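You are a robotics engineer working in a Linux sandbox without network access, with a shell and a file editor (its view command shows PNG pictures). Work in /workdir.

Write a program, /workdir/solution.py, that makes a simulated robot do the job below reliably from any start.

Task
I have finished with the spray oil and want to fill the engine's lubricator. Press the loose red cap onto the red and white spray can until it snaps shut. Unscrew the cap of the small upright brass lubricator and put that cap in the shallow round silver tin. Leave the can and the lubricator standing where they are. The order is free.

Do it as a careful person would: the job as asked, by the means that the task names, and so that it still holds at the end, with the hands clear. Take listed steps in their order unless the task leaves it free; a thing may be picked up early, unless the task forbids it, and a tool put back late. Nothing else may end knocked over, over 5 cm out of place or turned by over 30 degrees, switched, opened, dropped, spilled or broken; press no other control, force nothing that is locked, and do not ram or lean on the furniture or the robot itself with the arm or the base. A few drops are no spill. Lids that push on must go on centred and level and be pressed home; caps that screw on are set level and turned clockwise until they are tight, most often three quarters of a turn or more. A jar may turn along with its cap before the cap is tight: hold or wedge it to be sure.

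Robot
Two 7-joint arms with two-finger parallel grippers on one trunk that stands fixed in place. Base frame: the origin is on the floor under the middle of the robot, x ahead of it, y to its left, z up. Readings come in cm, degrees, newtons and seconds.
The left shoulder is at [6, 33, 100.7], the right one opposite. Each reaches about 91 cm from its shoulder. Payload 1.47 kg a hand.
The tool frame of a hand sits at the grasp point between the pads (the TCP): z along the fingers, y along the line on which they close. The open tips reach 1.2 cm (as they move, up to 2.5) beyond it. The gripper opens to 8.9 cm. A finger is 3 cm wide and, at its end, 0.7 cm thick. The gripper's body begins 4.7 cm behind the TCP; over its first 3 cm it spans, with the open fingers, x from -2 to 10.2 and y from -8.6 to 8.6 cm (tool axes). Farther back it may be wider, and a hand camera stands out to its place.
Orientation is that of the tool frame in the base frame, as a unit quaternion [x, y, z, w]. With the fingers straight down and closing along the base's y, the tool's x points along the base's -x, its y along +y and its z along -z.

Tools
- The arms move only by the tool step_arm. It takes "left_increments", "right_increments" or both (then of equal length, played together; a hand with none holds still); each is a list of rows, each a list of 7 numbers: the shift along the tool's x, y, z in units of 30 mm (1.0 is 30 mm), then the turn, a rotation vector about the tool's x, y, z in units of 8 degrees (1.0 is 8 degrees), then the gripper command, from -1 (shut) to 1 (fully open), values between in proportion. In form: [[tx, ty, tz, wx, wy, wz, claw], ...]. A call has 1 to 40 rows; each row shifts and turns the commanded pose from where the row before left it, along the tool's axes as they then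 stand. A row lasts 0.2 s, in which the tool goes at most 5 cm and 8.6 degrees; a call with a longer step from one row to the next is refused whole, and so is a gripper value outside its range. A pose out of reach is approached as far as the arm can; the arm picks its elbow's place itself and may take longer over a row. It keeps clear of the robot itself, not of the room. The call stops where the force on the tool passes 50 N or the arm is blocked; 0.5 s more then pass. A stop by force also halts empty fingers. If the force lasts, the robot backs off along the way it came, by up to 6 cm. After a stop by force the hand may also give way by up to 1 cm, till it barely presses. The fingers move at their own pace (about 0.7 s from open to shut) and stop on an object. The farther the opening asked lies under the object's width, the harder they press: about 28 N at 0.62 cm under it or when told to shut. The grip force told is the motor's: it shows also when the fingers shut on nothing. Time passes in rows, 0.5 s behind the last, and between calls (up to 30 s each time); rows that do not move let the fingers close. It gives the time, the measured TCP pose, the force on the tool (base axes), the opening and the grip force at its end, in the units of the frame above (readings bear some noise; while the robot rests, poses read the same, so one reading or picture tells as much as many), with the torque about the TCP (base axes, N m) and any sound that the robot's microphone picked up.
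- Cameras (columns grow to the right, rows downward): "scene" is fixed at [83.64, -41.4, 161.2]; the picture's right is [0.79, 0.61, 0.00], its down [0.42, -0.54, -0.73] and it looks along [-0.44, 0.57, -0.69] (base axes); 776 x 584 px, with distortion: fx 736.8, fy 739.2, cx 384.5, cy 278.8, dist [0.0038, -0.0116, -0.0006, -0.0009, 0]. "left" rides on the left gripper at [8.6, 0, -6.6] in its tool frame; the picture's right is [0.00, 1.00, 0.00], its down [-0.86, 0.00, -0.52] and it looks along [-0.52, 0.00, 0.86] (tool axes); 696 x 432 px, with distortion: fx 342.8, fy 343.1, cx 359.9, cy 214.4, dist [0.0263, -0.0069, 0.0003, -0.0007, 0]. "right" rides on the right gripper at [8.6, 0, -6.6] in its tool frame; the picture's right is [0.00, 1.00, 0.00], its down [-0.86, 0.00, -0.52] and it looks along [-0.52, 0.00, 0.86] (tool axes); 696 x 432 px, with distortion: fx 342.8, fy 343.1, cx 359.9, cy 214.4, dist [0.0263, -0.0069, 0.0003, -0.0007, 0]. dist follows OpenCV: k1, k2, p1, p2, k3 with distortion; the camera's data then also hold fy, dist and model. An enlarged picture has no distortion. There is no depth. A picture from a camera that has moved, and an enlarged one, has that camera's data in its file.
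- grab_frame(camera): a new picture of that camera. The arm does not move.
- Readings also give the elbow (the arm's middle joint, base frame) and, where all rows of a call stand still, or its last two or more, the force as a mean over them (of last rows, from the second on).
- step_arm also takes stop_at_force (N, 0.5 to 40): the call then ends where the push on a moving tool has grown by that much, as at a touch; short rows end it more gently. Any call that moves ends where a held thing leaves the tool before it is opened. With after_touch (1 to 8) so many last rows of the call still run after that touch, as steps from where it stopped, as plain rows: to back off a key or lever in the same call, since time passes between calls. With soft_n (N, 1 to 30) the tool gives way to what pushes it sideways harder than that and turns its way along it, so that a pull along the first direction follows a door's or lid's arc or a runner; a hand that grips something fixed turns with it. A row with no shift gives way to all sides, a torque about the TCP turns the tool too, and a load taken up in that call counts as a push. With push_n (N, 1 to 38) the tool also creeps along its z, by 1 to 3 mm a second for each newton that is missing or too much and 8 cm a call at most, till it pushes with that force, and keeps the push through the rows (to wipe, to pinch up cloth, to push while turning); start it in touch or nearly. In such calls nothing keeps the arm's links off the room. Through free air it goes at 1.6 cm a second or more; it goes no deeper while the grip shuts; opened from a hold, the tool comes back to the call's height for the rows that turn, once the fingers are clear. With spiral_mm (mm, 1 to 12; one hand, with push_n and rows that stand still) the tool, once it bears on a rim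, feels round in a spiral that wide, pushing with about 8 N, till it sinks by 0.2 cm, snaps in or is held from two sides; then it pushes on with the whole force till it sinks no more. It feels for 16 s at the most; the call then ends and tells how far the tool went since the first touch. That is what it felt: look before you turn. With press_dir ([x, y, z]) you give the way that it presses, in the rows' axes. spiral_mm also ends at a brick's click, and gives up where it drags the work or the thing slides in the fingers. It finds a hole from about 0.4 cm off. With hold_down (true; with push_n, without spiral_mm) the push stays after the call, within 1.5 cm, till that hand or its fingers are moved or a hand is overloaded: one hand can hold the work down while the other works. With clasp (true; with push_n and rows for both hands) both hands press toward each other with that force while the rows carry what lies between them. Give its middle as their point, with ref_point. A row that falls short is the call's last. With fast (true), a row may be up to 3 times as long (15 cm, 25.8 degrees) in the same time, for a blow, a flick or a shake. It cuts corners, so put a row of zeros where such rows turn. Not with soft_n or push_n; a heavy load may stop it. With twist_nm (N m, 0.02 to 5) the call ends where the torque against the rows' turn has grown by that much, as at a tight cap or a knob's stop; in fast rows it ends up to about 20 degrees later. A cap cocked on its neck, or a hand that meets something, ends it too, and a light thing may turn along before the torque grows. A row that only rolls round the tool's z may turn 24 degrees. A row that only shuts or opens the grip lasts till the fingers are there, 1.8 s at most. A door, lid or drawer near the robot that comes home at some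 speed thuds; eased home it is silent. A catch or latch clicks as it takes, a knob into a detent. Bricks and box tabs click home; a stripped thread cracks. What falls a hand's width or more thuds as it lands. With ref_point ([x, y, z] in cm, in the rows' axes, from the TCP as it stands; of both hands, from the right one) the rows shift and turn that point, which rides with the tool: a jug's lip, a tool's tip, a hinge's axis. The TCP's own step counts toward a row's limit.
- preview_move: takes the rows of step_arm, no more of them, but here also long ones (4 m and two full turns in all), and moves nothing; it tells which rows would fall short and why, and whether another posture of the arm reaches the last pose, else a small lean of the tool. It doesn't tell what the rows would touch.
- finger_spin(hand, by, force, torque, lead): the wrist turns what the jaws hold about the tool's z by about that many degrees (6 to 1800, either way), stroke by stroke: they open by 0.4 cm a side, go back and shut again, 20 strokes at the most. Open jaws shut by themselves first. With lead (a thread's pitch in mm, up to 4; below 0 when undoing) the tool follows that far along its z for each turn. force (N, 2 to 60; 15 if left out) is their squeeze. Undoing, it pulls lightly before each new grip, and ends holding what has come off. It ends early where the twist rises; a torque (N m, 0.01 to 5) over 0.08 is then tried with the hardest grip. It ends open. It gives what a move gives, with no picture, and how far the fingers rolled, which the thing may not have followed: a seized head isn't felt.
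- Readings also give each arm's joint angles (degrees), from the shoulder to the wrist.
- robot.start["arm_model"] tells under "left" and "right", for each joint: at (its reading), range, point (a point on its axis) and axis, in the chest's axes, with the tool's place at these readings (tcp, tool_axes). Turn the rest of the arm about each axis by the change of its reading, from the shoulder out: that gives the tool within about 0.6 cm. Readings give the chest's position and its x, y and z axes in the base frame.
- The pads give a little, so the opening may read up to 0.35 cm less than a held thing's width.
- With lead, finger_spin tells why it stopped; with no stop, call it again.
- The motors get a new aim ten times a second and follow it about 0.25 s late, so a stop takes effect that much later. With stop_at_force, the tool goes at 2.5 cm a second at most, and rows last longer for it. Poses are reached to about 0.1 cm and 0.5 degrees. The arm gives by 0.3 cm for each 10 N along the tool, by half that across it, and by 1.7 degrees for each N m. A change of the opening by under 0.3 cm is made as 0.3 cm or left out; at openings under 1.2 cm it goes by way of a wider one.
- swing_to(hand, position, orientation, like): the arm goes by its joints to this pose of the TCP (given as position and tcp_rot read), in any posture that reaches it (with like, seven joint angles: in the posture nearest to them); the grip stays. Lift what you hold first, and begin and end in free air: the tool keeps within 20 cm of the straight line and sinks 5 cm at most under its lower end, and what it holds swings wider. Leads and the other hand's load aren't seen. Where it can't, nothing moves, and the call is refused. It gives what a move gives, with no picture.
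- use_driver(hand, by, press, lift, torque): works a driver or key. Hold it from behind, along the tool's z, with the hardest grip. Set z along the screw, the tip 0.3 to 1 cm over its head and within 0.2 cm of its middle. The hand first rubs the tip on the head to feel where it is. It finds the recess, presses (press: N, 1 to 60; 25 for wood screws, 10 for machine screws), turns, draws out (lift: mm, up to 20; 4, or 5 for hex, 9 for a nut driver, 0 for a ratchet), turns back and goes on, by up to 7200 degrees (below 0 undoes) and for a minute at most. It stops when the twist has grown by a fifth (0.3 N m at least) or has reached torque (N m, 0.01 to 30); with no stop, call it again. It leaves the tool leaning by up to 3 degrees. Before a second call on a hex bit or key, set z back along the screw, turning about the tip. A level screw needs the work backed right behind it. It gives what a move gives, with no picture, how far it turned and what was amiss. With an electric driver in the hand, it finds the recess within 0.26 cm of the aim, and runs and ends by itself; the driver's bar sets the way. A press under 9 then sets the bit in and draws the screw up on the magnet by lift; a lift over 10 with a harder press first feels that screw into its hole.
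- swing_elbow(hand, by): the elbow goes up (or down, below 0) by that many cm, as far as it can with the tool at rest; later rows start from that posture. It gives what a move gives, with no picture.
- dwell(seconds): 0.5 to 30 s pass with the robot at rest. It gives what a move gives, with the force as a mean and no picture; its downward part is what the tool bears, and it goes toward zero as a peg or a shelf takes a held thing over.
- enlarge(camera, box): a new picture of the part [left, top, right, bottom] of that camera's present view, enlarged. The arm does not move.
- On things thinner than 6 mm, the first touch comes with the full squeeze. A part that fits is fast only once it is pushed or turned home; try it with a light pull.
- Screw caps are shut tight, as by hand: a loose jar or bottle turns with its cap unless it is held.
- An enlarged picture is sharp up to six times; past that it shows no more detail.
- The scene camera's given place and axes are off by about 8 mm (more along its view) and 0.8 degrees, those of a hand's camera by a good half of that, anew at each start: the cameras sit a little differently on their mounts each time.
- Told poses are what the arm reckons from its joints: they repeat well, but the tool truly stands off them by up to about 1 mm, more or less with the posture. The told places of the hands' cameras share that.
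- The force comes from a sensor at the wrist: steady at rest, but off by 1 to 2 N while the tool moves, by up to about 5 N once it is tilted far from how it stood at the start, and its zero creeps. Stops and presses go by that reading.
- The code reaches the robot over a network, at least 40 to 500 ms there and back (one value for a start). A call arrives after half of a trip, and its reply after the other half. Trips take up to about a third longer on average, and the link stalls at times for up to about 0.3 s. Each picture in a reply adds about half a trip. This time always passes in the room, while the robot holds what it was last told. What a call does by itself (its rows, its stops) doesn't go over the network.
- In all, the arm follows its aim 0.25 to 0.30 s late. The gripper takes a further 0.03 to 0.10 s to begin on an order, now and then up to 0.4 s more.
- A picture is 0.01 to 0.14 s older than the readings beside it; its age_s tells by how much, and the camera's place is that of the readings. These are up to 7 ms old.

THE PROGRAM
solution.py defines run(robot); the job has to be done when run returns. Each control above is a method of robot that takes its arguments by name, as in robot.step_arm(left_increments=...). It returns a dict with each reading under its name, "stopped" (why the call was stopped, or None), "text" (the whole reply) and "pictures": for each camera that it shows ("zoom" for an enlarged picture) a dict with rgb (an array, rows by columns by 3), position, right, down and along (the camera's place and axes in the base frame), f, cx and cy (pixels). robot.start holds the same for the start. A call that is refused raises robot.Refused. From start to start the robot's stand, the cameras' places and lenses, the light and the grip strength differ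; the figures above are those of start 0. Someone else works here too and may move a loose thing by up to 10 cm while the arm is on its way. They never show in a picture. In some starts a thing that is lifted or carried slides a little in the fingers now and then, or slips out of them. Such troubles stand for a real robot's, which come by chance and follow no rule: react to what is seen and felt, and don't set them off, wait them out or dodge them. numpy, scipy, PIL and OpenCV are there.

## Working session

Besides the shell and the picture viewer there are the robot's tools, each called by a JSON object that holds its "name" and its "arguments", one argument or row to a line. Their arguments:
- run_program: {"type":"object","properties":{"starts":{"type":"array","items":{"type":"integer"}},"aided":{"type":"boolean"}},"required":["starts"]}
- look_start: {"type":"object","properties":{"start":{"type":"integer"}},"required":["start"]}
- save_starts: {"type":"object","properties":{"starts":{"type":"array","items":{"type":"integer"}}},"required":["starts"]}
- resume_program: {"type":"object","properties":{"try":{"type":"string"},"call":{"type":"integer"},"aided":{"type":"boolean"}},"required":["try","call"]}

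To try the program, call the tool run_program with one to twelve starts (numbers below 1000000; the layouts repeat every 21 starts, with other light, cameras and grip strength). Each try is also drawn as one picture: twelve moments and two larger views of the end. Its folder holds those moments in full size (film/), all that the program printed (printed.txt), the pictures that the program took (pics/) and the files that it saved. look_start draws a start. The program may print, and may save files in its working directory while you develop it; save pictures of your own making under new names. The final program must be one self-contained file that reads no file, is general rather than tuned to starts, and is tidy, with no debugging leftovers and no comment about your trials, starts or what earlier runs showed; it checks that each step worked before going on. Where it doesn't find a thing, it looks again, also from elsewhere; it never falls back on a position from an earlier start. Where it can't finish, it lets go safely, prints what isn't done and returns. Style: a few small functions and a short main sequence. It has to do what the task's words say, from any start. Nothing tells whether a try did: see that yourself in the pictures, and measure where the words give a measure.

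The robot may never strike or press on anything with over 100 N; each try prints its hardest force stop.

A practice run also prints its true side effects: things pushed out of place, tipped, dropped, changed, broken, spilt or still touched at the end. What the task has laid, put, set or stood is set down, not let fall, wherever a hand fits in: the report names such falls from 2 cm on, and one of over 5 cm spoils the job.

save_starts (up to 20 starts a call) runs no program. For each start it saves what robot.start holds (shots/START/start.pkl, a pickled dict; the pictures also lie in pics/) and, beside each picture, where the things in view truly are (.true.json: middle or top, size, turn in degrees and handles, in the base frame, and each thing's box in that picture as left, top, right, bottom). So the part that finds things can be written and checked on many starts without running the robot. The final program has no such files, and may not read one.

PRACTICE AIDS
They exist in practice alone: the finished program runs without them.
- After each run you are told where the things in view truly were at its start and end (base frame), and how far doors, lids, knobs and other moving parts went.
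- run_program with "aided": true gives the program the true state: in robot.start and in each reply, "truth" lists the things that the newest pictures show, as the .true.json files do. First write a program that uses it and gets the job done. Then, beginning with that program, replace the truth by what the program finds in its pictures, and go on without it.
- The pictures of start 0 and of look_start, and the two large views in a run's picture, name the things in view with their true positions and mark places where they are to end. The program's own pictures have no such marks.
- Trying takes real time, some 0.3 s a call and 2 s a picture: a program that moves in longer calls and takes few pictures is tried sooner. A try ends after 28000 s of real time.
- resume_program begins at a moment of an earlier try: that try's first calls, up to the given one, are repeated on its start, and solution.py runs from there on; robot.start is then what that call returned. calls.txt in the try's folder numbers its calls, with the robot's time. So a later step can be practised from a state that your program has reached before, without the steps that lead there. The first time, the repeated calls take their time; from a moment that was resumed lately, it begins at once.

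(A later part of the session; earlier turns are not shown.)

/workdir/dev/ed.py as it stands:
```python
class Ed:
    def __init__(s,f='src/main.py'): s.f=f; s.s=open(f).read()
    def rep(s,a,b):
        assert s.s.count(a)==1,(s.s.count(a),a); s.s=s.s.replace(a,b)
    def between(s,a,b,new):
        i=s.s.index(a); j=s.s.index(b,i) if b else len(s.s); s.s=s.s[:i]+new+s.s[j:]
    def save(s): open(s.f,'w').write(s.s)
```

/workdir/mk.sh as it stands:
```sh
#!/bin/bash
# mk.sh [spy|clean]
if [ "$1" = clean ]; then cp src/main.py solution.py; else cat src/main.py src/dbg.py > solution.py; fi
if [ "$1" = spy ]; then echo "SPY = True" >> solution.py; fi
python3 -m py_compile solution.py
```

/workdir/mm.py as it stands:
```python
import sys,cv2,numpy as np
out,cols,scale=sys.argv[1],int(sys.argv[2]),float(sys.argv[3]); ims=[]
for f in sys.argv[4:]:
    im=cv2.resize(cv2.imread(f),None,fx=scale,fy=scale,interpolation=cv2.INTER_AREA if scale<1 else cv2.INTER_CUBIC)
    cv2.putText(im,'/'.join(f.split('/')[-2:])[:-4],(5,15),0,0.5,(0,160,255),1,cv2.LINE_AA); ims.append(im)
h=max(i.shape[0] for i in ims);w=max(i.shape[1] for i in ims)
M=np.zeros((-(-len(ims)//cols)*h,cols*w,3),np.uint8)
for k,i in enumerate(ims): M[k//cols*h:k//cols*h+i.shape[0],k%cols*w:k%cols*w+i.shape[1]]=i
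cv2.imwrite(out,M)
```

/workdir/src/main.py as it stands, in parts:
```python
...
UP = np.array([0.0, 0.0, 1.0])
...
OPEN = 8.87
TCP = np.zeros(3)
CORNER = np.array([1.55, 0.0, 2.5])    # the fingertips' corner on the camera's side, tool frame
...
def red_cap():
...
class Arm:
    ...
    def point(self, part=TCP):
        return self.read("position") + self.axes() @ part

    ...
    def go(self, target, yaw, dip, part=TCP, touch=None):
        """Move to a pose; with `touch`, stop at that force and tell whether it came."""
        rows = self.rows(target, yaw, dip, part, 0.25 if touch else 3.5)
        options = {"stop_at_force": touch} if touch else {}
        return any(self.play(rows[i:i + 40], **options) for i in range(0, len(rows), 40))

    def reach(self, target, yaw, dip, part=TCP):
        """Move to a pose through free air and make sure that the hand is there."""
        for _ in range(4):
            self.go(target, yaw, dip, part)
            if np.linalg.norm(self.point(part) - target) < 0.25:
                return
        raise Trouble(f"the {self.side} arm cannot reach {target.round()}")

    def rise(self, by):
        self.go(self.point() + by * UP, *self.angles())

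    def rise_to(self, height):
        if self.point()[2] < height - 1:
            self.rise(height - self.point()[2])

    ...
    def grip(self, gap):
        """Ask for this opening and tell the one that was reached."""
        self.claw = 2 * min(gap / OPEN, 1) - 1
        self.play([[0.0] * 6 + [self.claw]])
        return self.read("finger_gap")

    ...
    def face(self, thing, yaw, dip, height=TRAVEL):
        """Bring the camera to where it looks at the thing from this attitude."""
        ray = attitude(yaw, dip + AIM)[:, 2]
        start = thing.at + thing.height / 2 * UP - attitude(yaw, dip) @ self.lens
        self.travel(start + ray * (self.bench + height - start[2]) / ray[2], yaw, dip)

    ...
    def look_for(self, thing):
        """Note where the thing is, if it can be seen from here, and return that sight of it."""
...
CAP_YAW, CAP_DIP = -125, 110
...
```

```bash
cd /workdir && sed -n 24,41p runs/018_start14/log.txt | cut -c1-260; sed -n 28,41p runs/018_start6/log.txt | cut -c1-260
```

```text
   measure red cap [1.0] True [ 58.98 -12.01  87.97] 0 misfit 0.008
52 pick_up_red_cap r n2 [ 59.03 -11.96 110.86] [-125.  110.] F[0.2, 0.2, 0.3] Mz-0.01 g8.89 J7 138   
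54 pick_up_red_cap r n5 [ 58.91 -12.08  96.54] [-125.  110.] F[0.2, 0.1, 0.5] Mz0.01 g8.89 J7 131   
60 pick_up_red_cap r n21 [ 58.89 -11.93  91.4 ] [-125.  110.] F[-0.1, -0.1, 0.4] Mz0.0 g8.89 J7 126   
62 pick_up_red_cap r n1 [ 58.92 -11.96  91.53] [-125.  110.] F[0.0, 0.4, 3.3] Mz0.01 g5.92 J7 126   lidlid [58.9, -11.9, 90.3] y-91.0 t0 pencan [57.5, 0.0, 96.1] y-90.0 t0 rel [-0.02  0.06 -1.23]
65 locate r n6 [ 59.03 -11.95 110.89] [-125.  110.] F[-0.2, -0.3, -0.1] Mz-0.01 g5.92 J7 138   
66 locate r n3 [ 53.69  -5.39 111.  ] [-125.  110.] F[-0.3, 0.3, 0.2] Mz-0.03 g5.92 J7 148   
   measure spray can [1.0] True [57.54  0.06 87.97] 5 misfit 0.009
71 press_red_cap_on r n2 [ 57.6    0.02 110.98] [-125.  110.] F[-0.1, 0.2, -0.1] Mz-0.01 g5.92 J7 151   lidlid [57.6, 0.1, 109.7] y-91.0 t0 pencan [57.5, 0.0, 96.1] y-90.0 t0 rel [ 0.    0.08 -1.28]
73 press_red_cap_on r n1 [ 57.5    0.05 108.48] [-125.  110.] F[0.1, 0.4, 0.0] Mz-0.01 g6.27 J7 150   lidlid [57.5, 0.1, 107.3] y-90.0 t0 pencan [57.5, 0.0, 96.1] y-90.0 t0 rel [ 0.    0.05 -1.18]
78 press_red_cap_on r n23 [ 57.52   0.03 104.54] [-125.  110.] F[-0.1, -0.3, 1.2] Mz0.0 g6.49 J7 149 STOP stopped in row 18 (right hand): the force on the tool change  lidlid [57.5, 0.0, 103.4] y-90.0 t0 pencan [57.5, 0.0, 96.1] y-90.0 t0 rel [-0.02 -0.03 -1.1
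81 press_red_cap_on r n9 [ 57.63   0.14 103.98] [-125.  111.] F[-3.6, -1.6, 17.0] Mz-0.02 g6.49 J7 148  snap lidlid [57.6, 0.1, 103.3] y-91.0 t0 pencan [57.6, 0.0, 96.1] y-90.0 t0 rel [-0.03 -0.04 -0.68]
84 press_red_cap_on r n1 [ 57.65   0.26 103.94] [-125.  110.] F[0.3, 0.1, 0.2] Mz0.0 g8.89 J7 149  snap 
85 withdraw l n1 [ 39.97  34.   118.04] [205.  90.] F[0.3, 0.0, 0.4] Mz0.01 g8.89 J7 -134   
86 withdraw l n1 [ 39.97  34.   118.04] [205.  90.] F[0.2, 0.0, 0.3] Mz0.01 g8.89 J7 -134   
88 withdraw r n1 [ 57.64   0.25 103.93] [-125.  110.] F[0.2, 0.1, 0.4] Mz0.0 g8.89 J7 149  snap 
89 withdraw r n3 [ 57.57   0.22 109.42] [-125.  110.] F[0.1, 0.0, 0.2] Mz-0.01 g8.89 J7 150  snap 
92 withdraw r n12 [ 40.   -34.01 118.  ] [-125.   90.] F[0.2, -0.2, 0.1] Mz-0.02 g8.89 J7 131  snap 
59 pick_up_red_cap r n1 [ 59.21 -16.94  91.7 ] [-125.  110.] F[0.0, -0.4, 0.3] Mz0.02 g5.84 J7 117   lidlid [59.2, -17.1, 90.3] y-91.0 t0 pencan [57.5, -5.0, 96.1] y-90.0 t0 rel [-0.01 -0.16 -1.4 ]
62 locate r n6 [ 59.1  -17.02 110.9 ] [-125.  110.] F[0.2, -0.3, -0.4] Mz0.03 g5.84 J7 132   
64 locate r n3 [ 53.63 -10.38 110.97] [-125.  110.] F[-0.1, -0.4, -0.4] Mz0.01 g5.84 J7 143   
   measure spray can [1.0] True [57.56 -4.95 87.99] 1 misfit 0.007
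68 press_red_cap_on r n2 [ 57.56  -5.06 111.12] [-125.  110.] F[0.1, -0.5, -0.2] Mz0.03 g5.84 J7 144   lidlid [57.5, -5.2, 109.7] y-90.0 t1 pencan [57.5, -5.0, 96.1] y-90.0 t0 rel [-0.06 -0.14 -1.42]
70 press_red_cap_on r n1 [ 57.59  -4.93 108.49] [-125.  110.] F[0.1, -0.4, 0.0] Mz0.02 g6.15 J7 144   lidlid [57.5, -5.0, 107.1] y-91.0 t1 pencan [57.5, -5.0, 96.1] y-90.0 t0 rel [-0.09 -0.07 -1.39]
74 press_red_cap_on r n22 [ 57.55  -4.99 104.71] [-125.  110.] F[0.0, -0.2, 0.9] Mz0.01 g6.49 J7 143 STOP stopped in row 18 (right hand): the force on the tool change  lidlid [57.5, -5.1, 103.4] y-91.0 t1 pencan [57.5, -5.1, 96.1] y-90.0 t0 rel [-0.05 -0.11 -1
77 press_red_cap_on r n9 [ 57.6   -4.91 104.27] [-125.  111.] F[-4.5, -1.3, 20.0] Mz0.05 g6.49 J7 141  snap lidlid [57.5, -5.1, 103.3] y-90.0 t0 pencan [57.5, -5.1, 96.1] y-90.0 t0 rel [-0.1  -0.19 -0.97]
80 press_red_cap_on r n1 [ 57.62  -4.84 104.19] [-125.  110.] F[0.0, -0.4, -0.1] Mz0.01 g8.88 J7 142  snap 
81 withdraw l n1 [ 40.    33.96 117.95] [205.  90.] F[0.2, 0.0, -0.1] Mz0.0 g8.88 J7 -135   
82 withdraw l n1 [ 40.    33.96 117.95] [205.  90.] F[0.2, 0.0, -0.2] Mz0.0 g8.88 J7 -135   
84 withdraw r n1 [ 57.63  -4.83 104.18] [-125.  110.] F[-0.1, -0.5, -0.2] Mz0.01 g8.88 J7 142  snap 
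85 withdraw r n2 [ 57.56  -4.94 109.18] [-125.  110.] F[0.2, -0.2, -0.5] Mz0.02 g8.88 J7 144  snap 
88 withdraw r n11 [ 40.   -33.98 117.95] [-125.   91.] F[0.1, -0.1, -0.2] Mz-0.01 g8.88 J7 135  snap 
```

```bash
cd /workdir && python3 - <<'E'
import sys; sys.path.insert(0,'dev')
from ed import Ed
e=Ed()
e.rep('''        if self.point()[2] < height - 1:
            self.rise(height - self.point()[2])
''','''        for _ in range(2):
            if self.point()[2] < height - 1:
                self.rise(height - self.point()[2])
''')
e.rep("arm.go(seat - 2 * UP, CAP_YAW, CAP_DIP, touch=22)","arm.go(seat - 4 * UP, CAP_YAW, CAP_DIP, touch=20)")
e.rep("arm.go(seat - UP, CAP_YAW, CAP_DIP, CORNER, touch=32)","arm.go(seat - 3 * UP, CAP_YAW, CAP_DIP, CORNER, touch=32)")
e.rep("height=10)","height=12)")
e.save()
E
./mk.sh
```

```text
(no output)
```

{"name": "run_program", "arguments": {
  "starts": [2,6,13,15],
  "aided": true
}}

```text
start 2: the program ran to its end; ended at 381 s after 242 calls; force stops 0; side effects: none; picture: runs/020_start2/film.png
truly, at the start (base frame, cm): penetrating oil can middle [62.5, -5.0, 96.1], turned -90.0 degrees; brass lubricator middle [62.5, 14.4, 89.7], turned -90.0 degrees; lubricator cap middle [62.5, 15.0, 91.8], turned -90.0 degrees
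truly, at the end (base frame, cm): penetrating oil can middle [62.4, -5.1, 96.1], turned -90.0 degrees; brass lubricator middle [62.5, 14.7, 89.7], turned -96.0 degrees; lid middle [62.4, -5.1, 103.3], turned -91.0 degrees

start 6: the program ran to its end; ended at 396 s after 248 calls; force stops 0; side effects: none; picture: runs/020_start6/film.png
truly, at the start (base frame, cm): penetrating oil can middle [57.5, -5.0, 96.1], turned -90.0 degrees; brass lubricator middle [57.5, 14.4, 89.7], turned -90.0 degrees; lid middle [59.0, -17.0, 90.3], turned -90.0 degrees; lubricator cap middle [57.5, 15.0, 91.8], turned -90.0 degrees
truly, at the end (base frame, cm): penetrating oil can middle [57.4, -5.2, 96.1], turned -90.0 degrees; brass lubricator middle [57.5, 14.6, 89.7], turned -98.0 degrees; lid middle [57.4, -5.2, 103.3], turned -91.0 degrees; 5 BA spanner middle [70.0, -38.0, 88.1], turned -20.0 degrees; lubricator cap middle [69.4, 21.5, 88.6], turned -6.0 degrees; 7 BA spanner middle [70.5, -41.5, 88.1], turned -8.0 degrees; nut tin middle [69.7, 21.0, 88.8], turned -89.0 degrees; brass pump eccentric middle [71.0, -23.6, 89.0], turned 60.0 degrees; pump strap cap middle [71.0, -23.5, 88.4], turned -124.0 degrees; second big end nut middle [73.9, 33.3, 88.9], turned -76.0 degrees

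start 13: the program ran to its end; ended at 405 s after 247 calls; force stops 0; side effects: none; picture: runs/020_start13/film.png
truly, at the start (base frame, cm): penetrating oil can middle [62.5, -5.0, 96.1], turned -90.0 degrees; brass lubricator middle [62.5, 14.4, 89.7], turned -90.0 degrees; lid middle [64.0, -17.0, 90.3], turned -90.0 degrees
truly, at the end (base frame, cm): penetrating oil can middle [62.6, -5.0, 96.1], turned -90.0 degrees; brass lubricator middle [62.4, 14.8, 89.7], turned -97.0 degrees; lid middle [62.6, -5.0, 103.3], turned -91.0 degrees

start 15: the program ran to its end; ended at 385 s after 271 calls; force stops 0; side effects: none; picture: runs/020_start15/film.png
truly, at the start (base frame, cm): penetrating oil can middle [62.5, -5.0, 96.1], turned -90.0 degrees; brass lubricator middle [62.5, 14.4, 89.7], turned -90.0 degrees; lubricator cap middle [62.5, 15.0, 91.8], turned -90.0 degrees; lid middle [64.0, -17.0, 90.3], turned -90.0 degrees
truly, at the end (base frame, cm): penetrating oil can middle [62.4, -5.1, 96.1], turned -90.0 degrees; brass lubricator middle [62.5, 14.6, 89.7], turned -97.0 degrees; lid middle [62.4, -5.1, 103.3], turned -91.0 degrees
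Trouble: a thing has slipped out of the fingers
```

```bash
cd /workdir && for s in 2 6 13; do echo == $s; grep -n "press_red" runs/020_start$s/log.txt | tail -2 | cut -c1-120;  grep -n "hold_lub" runs/020_start$s/log.txt | tail -2 | cut -c1-140; grep -n "lay_in\|measure tin\|measure lubricator's" runs/020_start$s/log.txt | cut -c1-120 | tail -7; done; echo == 15; grep -n -B6 -A32 "left the tool" runs/020_start15/log.txt | cut -c1-250
```

```text
== 2
35:74 press_red_cap_on r n17 [ 62.5   -5.   104.48] [-125.  111.] F[0.8, 0.7, 0.8] Mz0.02 g6.49 J139 STOP stopped in row
36:75 press_red_cap_on r n1 [ 62.5   -5.02 104.41] [-125.  110.] F[0.4, 0.2, 0.6] Mz0.02 g8.88 J139  snap 
72:158 hold_lubricator r n1 [62.94 15.94 90.87] [62. 23.] F[0.4, 0.3, 0.2] Mz0.06 g2.16 J[40, 34, -3, 98, 125, 29, -137]  snap | o F[0.4, 0.
73:159 hold_lubricator r n1 [63.03 16.06 90.89] [62. 22.] F[-1.8, -1.4, 8.6] Mz0.05 g2.16 J[39, 34, -3, 98, 125, 30, -137]  snap | o F[0.2, 
199:354 lay_in_tin l n11 [74.74 20.7  97.05] [505. 108.] F[0.5, 0.3, -1.4] Mz-0.02 g2.0 J137   | o F[0.3, 0.4, -0.1] g4.
200:   measure tin [0.67] True [74.53 20.93 87.94] 0 misfit 0.032
201:358 lay_in_tin l n1 [73.93 21.46 94.05] [505. 108.] F[0.8, 0.1, -1.5] Mz-0.02 g2.0 J134   | o F[0.2, 0.3, -0.3] g4.2
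202:364 lay_in_tin l n27 [73.97 21.38 88.35] [505. 108.] F[0.7, -0.1, -0.3] Mz-0.01 g2.0 J131 STOP stopped in row 26 (le
203:365 lay_in_tin l n1 [73.97 21.38 88.34] [505. 108.] F[0.8, 0.2, -0.9] Mz-0.01 g2.6 J131   | o F[0.2, 0.5, -0.1] g4.2
206:   measure tin [0.98] True [74.52 20.83 87.94] 0 misfit 0.032
208:   measure lubricator's cap [1.0] True [74.01 21.18 87.94] 26 misfit 0.046
== 6
35:76 press_red_cap_on r n16 [ 57.6   -4.95 104.31] [-125.  110.] F[-0.5, -0.3, 0.1] Mz0.02 g6.49 J141 STOP stopped in r
36:78 press_red_cap_on r n1 [ 57.62  -4.94 104.31] [-125.  110.] F[-0.1, -0.4, -0.1] Mz0.0 g8.88 J142  snap 
72:162 hold_lubricator r n1 [57.91 16.08 90.84] [60. 23.] F[0.0, -0.4, 0.1] Mz0.08 g2.16 J[46, 28, -7, 107, 135, 29, -144]  snap | o F[0.1, 
73:163 hold_lubricator r n1 [58.04 16.09 90.85] [60. 22.] F[-1.7, -2.7, 8.9] Mz0.09 g2.16 J[46, 28, -7, 107, 136, 29, -145]  snap | o F[0.2,
205:370 lay_in_tin l n11 [69.75 20.65 97.22] [505. 108.] F[0.5, -0.4, 0.0] Mz-0.02 g1.99 J135   | o F[0.0, 0.4, -0.1] g4
206:   measure tin [0.63] True [69.66 21.1  87.99] 0 misfit 0.036
207:373 lay_in_tin l n1 [69.02 21.62 94.02] [505. 108.] F[0.4, -0.1, 0.0] Mz-0.02 g1.99 J132   | o F[-0.4, 0.4, 0.1] g4.
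208:379 lay_in_tin l n26 [68.96 21.59 88.35] [505. 108.] F[0.1, -0.1, 0.5] Mz-0.01 g1.99 J128 STOP stopped in row 25 (le
209:380 lay_in_tin l n1 [68.96 21.59 88.35] [505. 108.] F[0.2, -0.2, 0.1] Mz-0.01 g2.6 J128   | o F[-0.2, 0.2, -0.1] g4.
212:   measure tin [0.88] True [69.48 21.03 87.99] 0 misfit 0.036
214:   measure lubricator's cap [1.0] True [69.4  21.44 87.99] 18 misfit 0.045
== 13
35:80 press_red_cap_on r n17 [ 62.67  -5.02 104.54] [-125.  110.] F[-0.1, 0.8, 1.5] Mz0.0 g6.48 J138 STOP stopped in row
36:82 press_red_cap_on r n1 [ 62.63  -4.91 104.44] [-125.  110.] F[0.0, 0.9, 0.8] Mz-0.02 g8.88 J138  snap 
72:167 hold_lubricator r n1 [62.91 16.13 90.86] [61. 23.] F[1.2, 2.3, 1.8] Mz-0.01 g2.16 J[40, 34, -4, 98, 124, 29, -136]  snap | o F[0.4, 0
73:168 hold_lubricator r n1 [62.95 16.23 90.9 ] [62. 22.] F[-1.2, 0.4, 9.9] Mz-0.04 g2.16 J[40, 34, -4, 98, 125, 29, -137]  snap | o F[0.2, 
204:377 lay_in_tin l n11 [74.83 20.59 97.13] [505. 108.] F[-0.4, 0.0, -2.2] Mz0.0 g1.99 J144   | o F[-0.4, -0.7, 0.5] g4
205:   measure tin [0.73] True [74.54 20.91 87.99] 0 misfit 0.028
206:382 lay_in_tin l n1 [73.91 21.43 94.13] [505. 108.] F[-0.2, -0.1, -1.3] Mz0.01 g1.99 J142   | o F[-0.1, -0.7, 0.7] g
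207:388 lay_in_tin l n27 [73.96 21.37 88.3 ] [505. 108.] F[-0.6, 0.0, -0.6] Mz0.01 g1.99 J140 STOP stopped in row 26 (le
208:389 lay_in_tin l n1 [73.96 21.37 88.29] [505. 108.] F[-0.3, 0.2, -1.0] Mz0.0 g2.59 J140   | o F[0.2, -0.8, 0.8] g4.2
211:   measure tin [0.9] True [74.53 20.81 87.99] 0 misfit 0.028
213:   measure lubricator's cap [1.0] True [74.05 21.17 87.99] 150 misfit 0.046
== 15
194-300 unscrew l n7 [62.56 15.28 91.5 ] [443. 120.] F[-0.3, 1.2, 0.8] Mz0.04 g2.0 J69   | o F[-0.2, 3.1, 3.4] g2.16 z90.39
195-301 comes_loose l n1 [62.56 15.24 91.8 ] [443. 120.] F[-0.1, 1.3, 0.7] Mz0.02 g2.0 J69   | o F[-0.1, 3.3, 3.4] g2.16 z90.39
196-301 comes_loose l n1 [62.53 15.26 92.33] [443. 120.] F[-0.2, 1.3, 1.0] Mz0.01 g2.0 J70   | o F[-0.7, 3.0, 3.8] g2.16 z90.39
197-302 comes_loose l n1 [62.52 15.29 92.7 ] [443. 120.] F[-0.4, 1.1, 0.5] Mz0.04 g2.0 J70   | o F[-0.3, 3.3, 3.5] g2.16 z90.39
198-303 comes_loose l n1 [62.5  15.27 93.12] [443. 120.] F[-0.3, 0.8, 1.0] Mz0.04 g2.0 J70   | o F[-0.3, 3.2, 3.5] g2.16 z90.39
199-304 take_cap_off l n1 [62.57 15.17 98.01] [443. 120.] F[-0.2, 1.3, 0.7] Mz0.04 g2.0 J72   
200:306 take_cap_off l n3 [66.31 21.93 97.99] [443. 120.] F[0.2, 0.7, 1.1] Mz-0.01 g0.0 J67 STOP stopped in row 3 (left hand): the held thing left the tool;   
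201-307 withdraw l n1 [66.3  21.93 97.99] [443. 120.] F[0.0, 1.0, 1.0] Mz0.01 g2.0 J67   
202-309 withdraw l n4 [ 66.32  21.99 111.01] [443. 120.] F[-0.2, 0.9, 1.1] Mz0.03 g2.0 J80   
203-311 withdraw l n9 [ 39.98  33.99 118.  ] [443.  90.] F[0.1, 0.2, 0.1] Mz0.01 g2.0 J92   
204-312 withdraw r n1 [61.65 13.47 90.4 ] [61. 22.] F[-0.5, 3.5, -4.3] Mz-0.26 g4.21 J-138  snap 
205-314 withdraw r n6 [ 61.65  13.47 110.85] [61. 23.] F[-0.2, 3.6, -4.8] Mz-0.24 g4.21 J-94  snap 
206-318 withdraw r n16 [ 40.06 -34.06 117.81] [61. 89.] F[0.3, 0.3, 0.0] Mz-0.01 g4.21 J-55  snap 
207-319 search l n1 [ 40.01  34.   117.91] [443.  90.] F[0.1, 0.3, 0.0] Mz0.01 g2.0 J92   
208-327 search l n35 [ 39.99  33.96 117.96] [205.  90.] F[-0.6, -0.2, 0.2] Mz0.0 g2.0 J-113   
209-328 search l n6 [ 48.09  18.1  119.95] [195. 100.] F[-0.2, 1.0, 0.4] Mz-0.01 g2.0 J-116   
210-   measure lubricator's cap [1.0, 0.72, 0.61] True [60.91 19.97 87.99] 76 misfit 0.029
211-332 locate l n6 [ 40.02  33.98 117.96] [205.  90.] F[-0.3, -0.5, 0.3] Mz0.02 g2.0 J-113   
212-340 locate l n40 [ 40.06  33.97 117.96] [478.  90.] F[-0.8, 0.2, 0.0] Mz0.02 g2.0 J125   
213-341 locate l n1 [ 40.06  33.98 117.97] [485.  90.] F[-0.3, 0.3, 0.5] Mz0.0 g2.0 J131   
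214-344 locate l n10 [ 69.73  24.49 110.95] [505. 108.] F[-0.5, 0.7, 0.9] Mz0.01 g2.0 J144   
215-   measure tin [0.96] True [74.51 20.79 87.99] 0 misfit 0.029
216-347 locate l n4 [ 56.    23.44 110.88] [505. 108.] F[-0.6, 1.3, 0.8] Mz-0.03 g2.0 J152   
217-   measure lubricator's cap [1.0, 0.72] True [60.88 19.94 87.99] 78 misfit 0.029
218-349 pick_up_brass_cap l n1 [ 55.49  23.89 108.  ] [505. 108.] F[-0.2, 1.3, 0.8] Mz-0.04 g3.41 J151   | o F[0.2, -0.1, -0.5] g4.21 z117.81
219-350 pick_up_brass_cap l n5 [ 60.28  21.3  108.53] [475. 108.] F[-0.1, 0.9, 1.0] Mz-0.02 g3.41 J117   | o F[0.2, -0.1, -0.4] g4.21 z117.82
220-352 pick_up_brass_cap l n5 [60.47 20.66 93.28] [475. 108.] F[-0.3, 0.8, 1.1] Mz0.01 g3.41 J109   | o F[0.2, 0.0, -0.4] g4.21 z117.81
221-358 pick_up_brass_cap l n24 [60.49 20.64 87.97] [475. 108.] F[-0.3, 1.1, 1.1] Mz0.0 g3.41 J106 STOP stopped in row 24 (left hand): the force on the tool changed  | o F[0.3, 0.0, -0.5] g4.21 z117.81
222-358 pick_up_brass_cap l n1 [60.46 20.64 88.06] [475. 108.] F[-0.7, 1.2, 0.8] Mz0.02 g3.41 J106   | o F[0.2, 0.0, -0.5] g4.21 z117.81
223-360 pick_up_brass_cap l n1 [60.48 20.63 88.07] [475. 108.] F[-0.5, 1.1, 0.9] Mz0.01 g2.0 J106   | o F[0.2, -0.1, -0.5] g4.21 z117.81
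224-361 lay_in_tin l n3 [60.51 20.66 97.06] [475. 108.] F[-0.2, 0.9, 0.4] Mz0.0 g2.0 J112   | o F[0.3, 0.2, -0.5] g4.21 z117.81
225-363 lay_in_tin l n5 [74.87 20.76 97.35] [505. 108.] F[-0.3, 1.2, 0.7] Mz-0.03 g2.0 J142   | o F[0.4, 0.1, -0.3] g4.21 z117.81
226-   measure tin [0.63] True [74.58 20.86 87.99] 0 misfit 0.029
227-365 lay_in_tin l n2 [73.84 21.27 93.96] [505. 108.] F[-0.3, 0.9, 0.7] Mz-0.02 g2.0 J140   | o F[0.5, 0.2, -0.2] g4.21 z117.81
228-371 lay_in_tin l n26 [73.92 21.27 88.19] [505. 108.] F[-0.1, 0.5, 1.5] Mz-0.02 g2.0 J137 STOP stopped in row 26 (left hand): the force on the tool changed  | o F[0.4, 0.1, -0.2] g4.21 z117.81
229-372 lay_in_tin l n1 [73.89 21.28 88.2 ] [505. 107.] F[0.1, 0.9, 0.9] Mz-0.03 g2.65 J138   | o F[0.4, 0.1, -0.3] g4.21 z117.81
230-374 locate l n6 [ 74.48  20.87 110.87] [505. 107.] F[-0.1, 0.7, 1.3] Mz0.0 g2.65 J147   
231-375 locate l n2 [ 69.77  24.35 110.99] [505. 108.] F[-0.6, 1.1, 1.4] Mz-0.02 g2.65 J142   
232-   measure tin [0.98] True [74.61 20.58 87.99] 0 misfit 0.029
```

```bash
cd /workdir && python3 mm.py m.png 4 0.6 $(for s in 2 6 13 15; do ls runs/020_start$s/pics/*zoom.png | tail -1; done)
```

```text
(no output)
```

View /workdir/m.png

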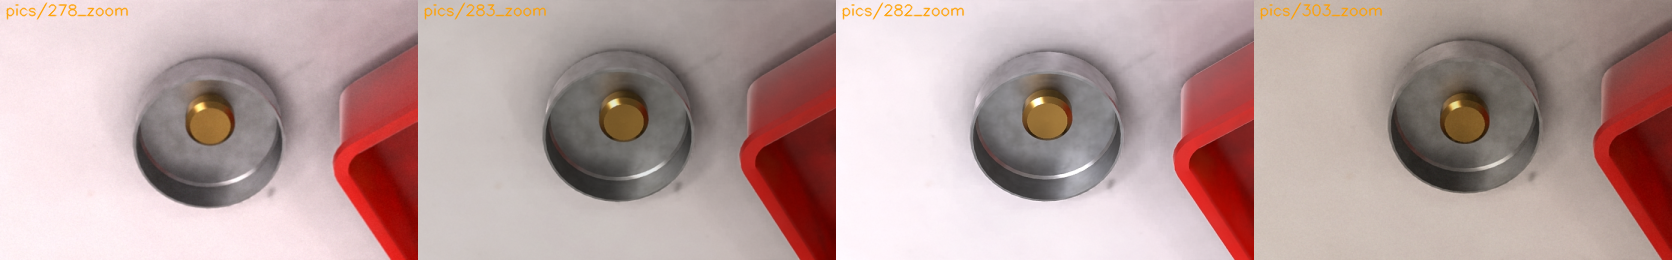

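```bash
cd /workdir && sed -n 26,34p runs/020_start6/log.txt | cut -c1-100; grep " [56][0-9]\.[0-9] s" runs/020_start6/calls.txt | tr '\n' ';'; cat > dev/x2.py <<'E'

def run(robot):
    np.set_printoptions(precision=1, suppress=True, linewidth=200)
    R = dict(robot.start); robot.start["pictures"] = {s: robot.grab_frame(camera=s)["pictures"][s] for s in ("right",)}
    a = Arm(robot, "right", R); a.claw = -1.0
    def truth():
        T = {t['name']: t for c in ("right", "scene") for t in robot.grab_frame(camera=c).get("truth", [])}
        return T.get("lid"), T.get("penetrating oil can")
    can = np.array([57.5, -5, 88]); home = np.array([59, -17, 88.])
    for name, frm, to, k in CASES:
        a.go(np.array(frm, float), CAP_YAW, CAP_DIP)
        rows = a.rows(np.array(to, float), CAP_YAW, CAP_DIP, TCP, 3.5)
        for r in rows[k:]: r[6] = 2 * 6.6 / OPEN - 1
        a.claw = 2 * 6.6 / OPEN - 1
        R.update(robot.step_arm(right_increments=rows)); a.grip(OPEN)
        a.go(np.array([48, -18, 120.]), CAP_YAW, 100)
        l, c = truth(); print(name, l and (l['centre'], l['tilt']), c and (c['centre'], c['tilt']))
        if not l or l['tilt'] > 5: break
        p = np.array(l['centre']) + 1.2 * UP
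        a.go(np.r_[p[:2], 111], CAP_YAW, CAP_DIP); a.reach(p, CAP_YAW, CAP_DIP); a.grip(0); a.rise_to(111)
E
(cat src/main.py dev/x2.py; echo "CASES=[('view',[59,-17,111],[53.6,-10.4,111],0),('still',[53.6,-10.4,111],[53.6,-10.4,111],0),('hover',[57.5,-5,111],[57.5,-5,108.5],0),('toward',[53.6,-10.4,111],[57.5,-5,111],0)]") > solution.py
```

```text
51 pick_up_red_cap r n5 [ 59.17 -16.97  96.45] [-125.  110.] F[0.3, -0.1, -0.1] Mz0.01 g8.88 J122   
57 pick_up_red_cap r n20 [ 58.91 -16.9   91.57] [-125.  110.] F[0.1, -0.4, -0.2] Mz0.02 g8.88 J118  
59 pick_up_red_cap r n1 [ 58.93 -16.92  91.66] [-125.  110.] F[-0.2, -0.2, 2.4] Mz0.0 g5.84 J117   l
61 locate r n6 [ 58.86 -16.86 110.92] [-125.  110.] F[-0.1, -0.4, -0.3] Mz0.0 g5.84 J131   
63 locate r n3 [ 53.68 -10.39 110.9 ] [-125.  110.] F[0.1, -0.5, -0.5] Mz0.02 g5.84 J144   
   measure spray can [1.0] True [57.56 -4.94 88.01] 73 misfit 0.005
66 press_red_cap_on r n2 [ 57.61  -4.88 111.05] [-125.  110.] F[-0.2, -0.3, 0.2] Mz-0.01 g5.84 J144 
68 press_red_cap_on r n1 [ 57.54  -4.97 108.48] [-125.  110.] F[-0.1, -0.5, -0.3] Mz0.01 g5.84 J143 
73 press_red_cap_on r n22 [ 57.62  -4.94 104.43] [-125.  110.] F[-0.1, -0.6, 0.3] Mz0.0 g6.49 J142 S
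34 51.1 s step_arm;35 51.4 s grab_frame;36 56.7 s step_arm;37 58.6 s step_arm;38 58.9 s grab_frame;39 61.3 s step_arm;40 62.7 s step_arm;41 63.0 s grab_frame;42 63.8 s enlarge;43 66.2 s step_arm;44 66.5 s grab_frame;45 67.8 s step_arm;46 68.0 s grab_frame;
```

{"name": "resume_program", "arguments": {
  "try": "020_start6",
  "call": 39,
  "aided": true
}}

```text
start 6: the program ran to its end; ended at 68 s after 7 calls; force stops 0; side effects: none; picture: runs/021_start6/film.png
truly, at the start (base frame, cm): penetrating oil can middle [57.5, -5.0, 96.1], turned -90.0 degrees; brass lubricator middle [57.5, 14.4, 89.7], turned -90.0 degrees; lid middle [59.0, -17.0, 90.3], turned -90.0 degrees; lubricator cap middle [57.5, 15.0, 91.8], turned -90.0 degrees
truly, at the end (base frame, cm): penetrating oil can middle [57.5, -5.0, 96.1], turned -90.0 degrees; brass lubricator middle [57.5, 14.4, 89.7], turned -90.0 degrees; lid middle [57.8, -17.8, 90.3], turned 100.0 degrees; lubricator cap middle [57.5, 15.0, 91.8], turned -90.0 degrees; brass pump eccentric middle [71.0, -23.6, 89.0], turned 60.0 degrees; pump strap cap middle [71.0, -23.5, 88.4], turned -124.0 degrees; pump eccentric rod middle [72.6, -20.7, 88.4], turned -120.0 degrees; big end nut middle [73.5, 0.3, 90.0], turned -119.0 degrees; connecting rod middle [71.5, 1.5, 89.0], turned -119.0 degrees; nut tin middle [69.5, 21.0, 88.8], turned -90.0 degrees; 5 BA spanner middle [70.0, -38.0, 88.1], turned -20.0 degrees; big end cap middle [74.4, -0.1, 89.3], turned -119.0 degrees
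view ([57.8, -17.8, 90.3], 180) ([57.5, -5.0, 96.1], 0)
```

```bash
cd /workdir && (cat src/main.py dev/x2.py; echo "CASES=[('still',[53.6,-10.4,111],[53.6,-10.4,111],0),('lift',[59,-17,97],[59,-17,111],1),('toward',[53.6,-10.4,111],[57.5,-5,111],0),('hover',[57.5,-5,111],[57.5,-5,108.5],0)]") > solution.py
```

```text
(no output)
```

{"name": "resume_program", "arguments": {
  "try": "020_start6",
  "call": 39,
  "aided": true
}}

```text
start 6: the program ran to its end; ended at 69 s after 7 calls; force stops 0; side effects: lubricant can/cap on the floor; picture: runs/022_start6/film.png
truly, at the start (base frame, cm): penetrating oil can middle [57.5, -5.0, 96.1], turned -90.0 degrees; brass lubricator middle [57.5, 14.4, 89.7], turned -90.0 degrees; lid middle [59.0, -17.0, 90.3], turned -90.0 degrees; lubricator cap middle [57.5, 15.0, 91.8], turned -90.0 degrees
truly, at the end (base frame, cm): penetrating oil can middle [57.5, -5.0, 96.1], turned -90.0 degrees; brass lubricator middle [57.5, 14.4, 89.7], turned -90.0 degrees; lubricator cap middle [57.5, 15.0, 91.8], turned -90.0 degrees; brass pump eccentric middle [71.0, -23.6, 89.0], turned 60.0 degrees; pump strap cap middle [71.0, -23.5, 88.4], turned -124.0 degrees; pump eccentric rod middle [72.6, -20.7, 88.4], turned -120.0 degrees; big end nut middle [73.5, 0.3, 90.0], turned -119.0 degrees; connecting rod middle [71.5, 1.5, 89.0], turned -119.0 degrees; nut tin middle [69.5, 21.0, 88.8], turned -90.0 degrees; 5 BA spanner middle [70.0, -38.0, 88.1], turned -20.0 degrees; big end cap middle [74.4, -0.1, 89.3], turned -119.0 degrees
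still None ([57.5, -5.0, 96.1], 0)
```

```bash
cd /workdir && (cat src/main.py dev/x2.py; echo "CASES=[('lift',[59,-17,97],[59,-17,111],1),('lift',[59,-17,95],[59,-17,111],0),('toward',[53.6,-10.4,111],[57.5,-5,111],0),('hover',[57.5,-5,111],[57.5,-5,108.5],0)]") > solution.py
```

```text
(no output)
```

{"name": "resume_program", "arguments": {
  "try": "020_start6",
  "call": 39,
  "aided": true
}}

```text
start 6: the program ran to its end; ended at 126 s after 41 calls; force stops 0; side effects: lubricant can/cap is still touched; picture: runs/023_start6/film.png
truly, at the start (base frame, cm): penetrating oil can middle [57.5, -5.0, 96.1], turned -90.0 degrees; brass lubricator middle [57.5, 14.4, 89.7], turned -90.0 degrees; lid middle [59.0, -17.0, 90.3], turned -90.0 degrees; lubricator cap middle [57.5, 15.0, 91.8], turned -90.0 degrees
truly, at the end (base frame, cm): penetrating oil can middle [57.5, -5.0, 96.1], turned -90.0 degrees; brass lubricator middle [57.5, 14.4, 89.7], turned -90.0 degrees; lid middle [57.6, -4.9, 109.7], turned -100.0 degrees; big end nut middle [73.5, 0.3, 90.0], turned -119.0 degrees; connecting rod middle [71.5, 1.5, 89.0], turned -119.0 degrees; lubricator cap middle [57.5, 15.0, 91.8], turned -90.0 degrees; big end cap middle [74.4, -0.1, 89.3], turned -119.0 degrees; crankshaft middle [75.0, 3.5, 89.9], turned -119.0 degrees; strap cap middle [76.0, 7.0, 89.7], turned -119.0 degrees; pump eccentric rod middle [72.6, -20.7, 88.4], turned -120.0 degrees; eccentric rod middle [78.9, 5.4, 89.7], turned -119.0 degrees; brass pump eccentric middle [71.0, -23.6, 89.0], turned 60.0 degrees; pump strap cap middle [71.0, -23.5, 88.4], turned -124.0 degrees; odd bearing cap middle [82.0, 4.9, 88.5], turned -122.0 degrees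; nut tin middle [69.5, 21.0, 88.8], turned -90.0 degrees; bright steel bar middle [80.5, -28.5, 88.5], turned -125.0 degrees
lift ([59.1, -17.2, 90.3], 0) ([57.5, -5.0, 96.1], 0)
lift ([59.7, -17.6, 90.3], 0) ([57.5, -5.0, 96.1], 0)
toward ([49.8, -5.9, 90.3], 0) ([57.5, -5.0, 96.1], 0)
hover ([57.5, -5.0, 103.4], 0) ([57.5, -5.0, 96.1], 0)
```

```bash
cd /workdir && (cat src/main.py dev/x2.py; echo "CASES=[('hover',[57.5,-5,111],[57.5,-5,108.5],0)]") > solution.py
```

```text
(no output)
```

{"name": "resume_program", "arguments": {
  "try": "020_start6",
  "call": 39,
  "aided": true
}}

```text
start 6: the program ran to its end; ended at 77 s after 11 calls; force stops 0; side effects: lubricant can/cap is still touched; picture: runs/024_start6/film.png
truly, at the start (base frame, cm): penetrating oil can middle [57.5, -5.0, 96.1], turned -90.0 degrees; brass lubricator middle [57.5, 14.4, 89.7], turned -90.0 degrees; lid middle [59.0, -17.0, 90.3], turned -90.0 degrees; lubricator cap middle [57.5, 15.0, 91.8], turned -90.0 degrees
truly, at the end (base frame, cm): penetrating oil can middle [57.5, -5.0, 96.1], turned -90.0 degrees; brass lubricator middle [57.5, 14.4, 89.7], turned -90.0 degrees; lid middle [57.5, -5.1, 109.8], turned -91.0 degrees; big end nut middle [73.5, 0.3, 90.0], turned -119.0 degrees; connecting rod middle [71.5, 1.5, 89.0], turned -119.0 degrees; lubricator cap middle [57.5, 15.0, 91.8], turned -90.0 degrees; big end cap middle [74.4, -0.1, 89.3], turned -119.0 degrees; crankshaft middle [75.0, 3.5, 89.9], turned -119.0 degrees; strap cap middle [76.0, 7.0, 89.7], turned -119.0 degrees; pump eccentric rod middle [72.6, -20.7, 88.4], turned -120.0 degrees; eccentric rod middle [78.9, 5.4, 89.7], turned -119.0 degrees; brass pump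 eccentric middle [71.0, -23.6, 89.0], turned 60.0 degrees; pump strap cap middle [71.0, -23.5, 88.4], turned -124.0 degrees; odd bearing cap middle [82.0, 4.9, 88.5], turned -122.0 degrees; nut tin middle [69.5, 21.0, 88.8], turned -90.0 degrees; bright steel bar middle [80.5, -28.5, 88.5], turned -125.0 degrees
hover ([57.5, -5.0, 103.4], 0) ([57.5, -5.0, 96.1], 0)
```

```bash
cd /workdir && ls runs/021_start6/pics/*.png | tail -4; cat > dev/x3.py <<'E'

def run(robot):
    np.set_printoptions(precision=2, suppress=True, linewidth=200)
    R = dict(robot.start); R.update(robot.step_arm(right_increments=[[0]*6+[1.0]])); robot.start.update(R)
    robot.start["pictures"] = {s: robot.grab_frame(camera=s)["pictures"][s] for s in ("right",)}
    a = Arm(robot, "right", R); cap = red_cap(); cap.at = np.array([57.8, -17.8, 88])
    for y, d in ((-125, 110), (-50, 90), (20, 70), (130, 90), (165, 115)):
        a.face(cap, y, d); print(bool(a.look_for(cap)), cap.at)
E
cat src/main.py dev/x3.py > solution.py; cat runs/021_start6/calls.txt | tail -3
```

```text
runs/021_start6/pics/050_right.png
runs/021_start6/pics/056_right.png
runs/021_start6/pics/057_scene.png
44 67.0 s step_arm
45 67.3 s grab_frame
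46 67.8 s grab_frame
```

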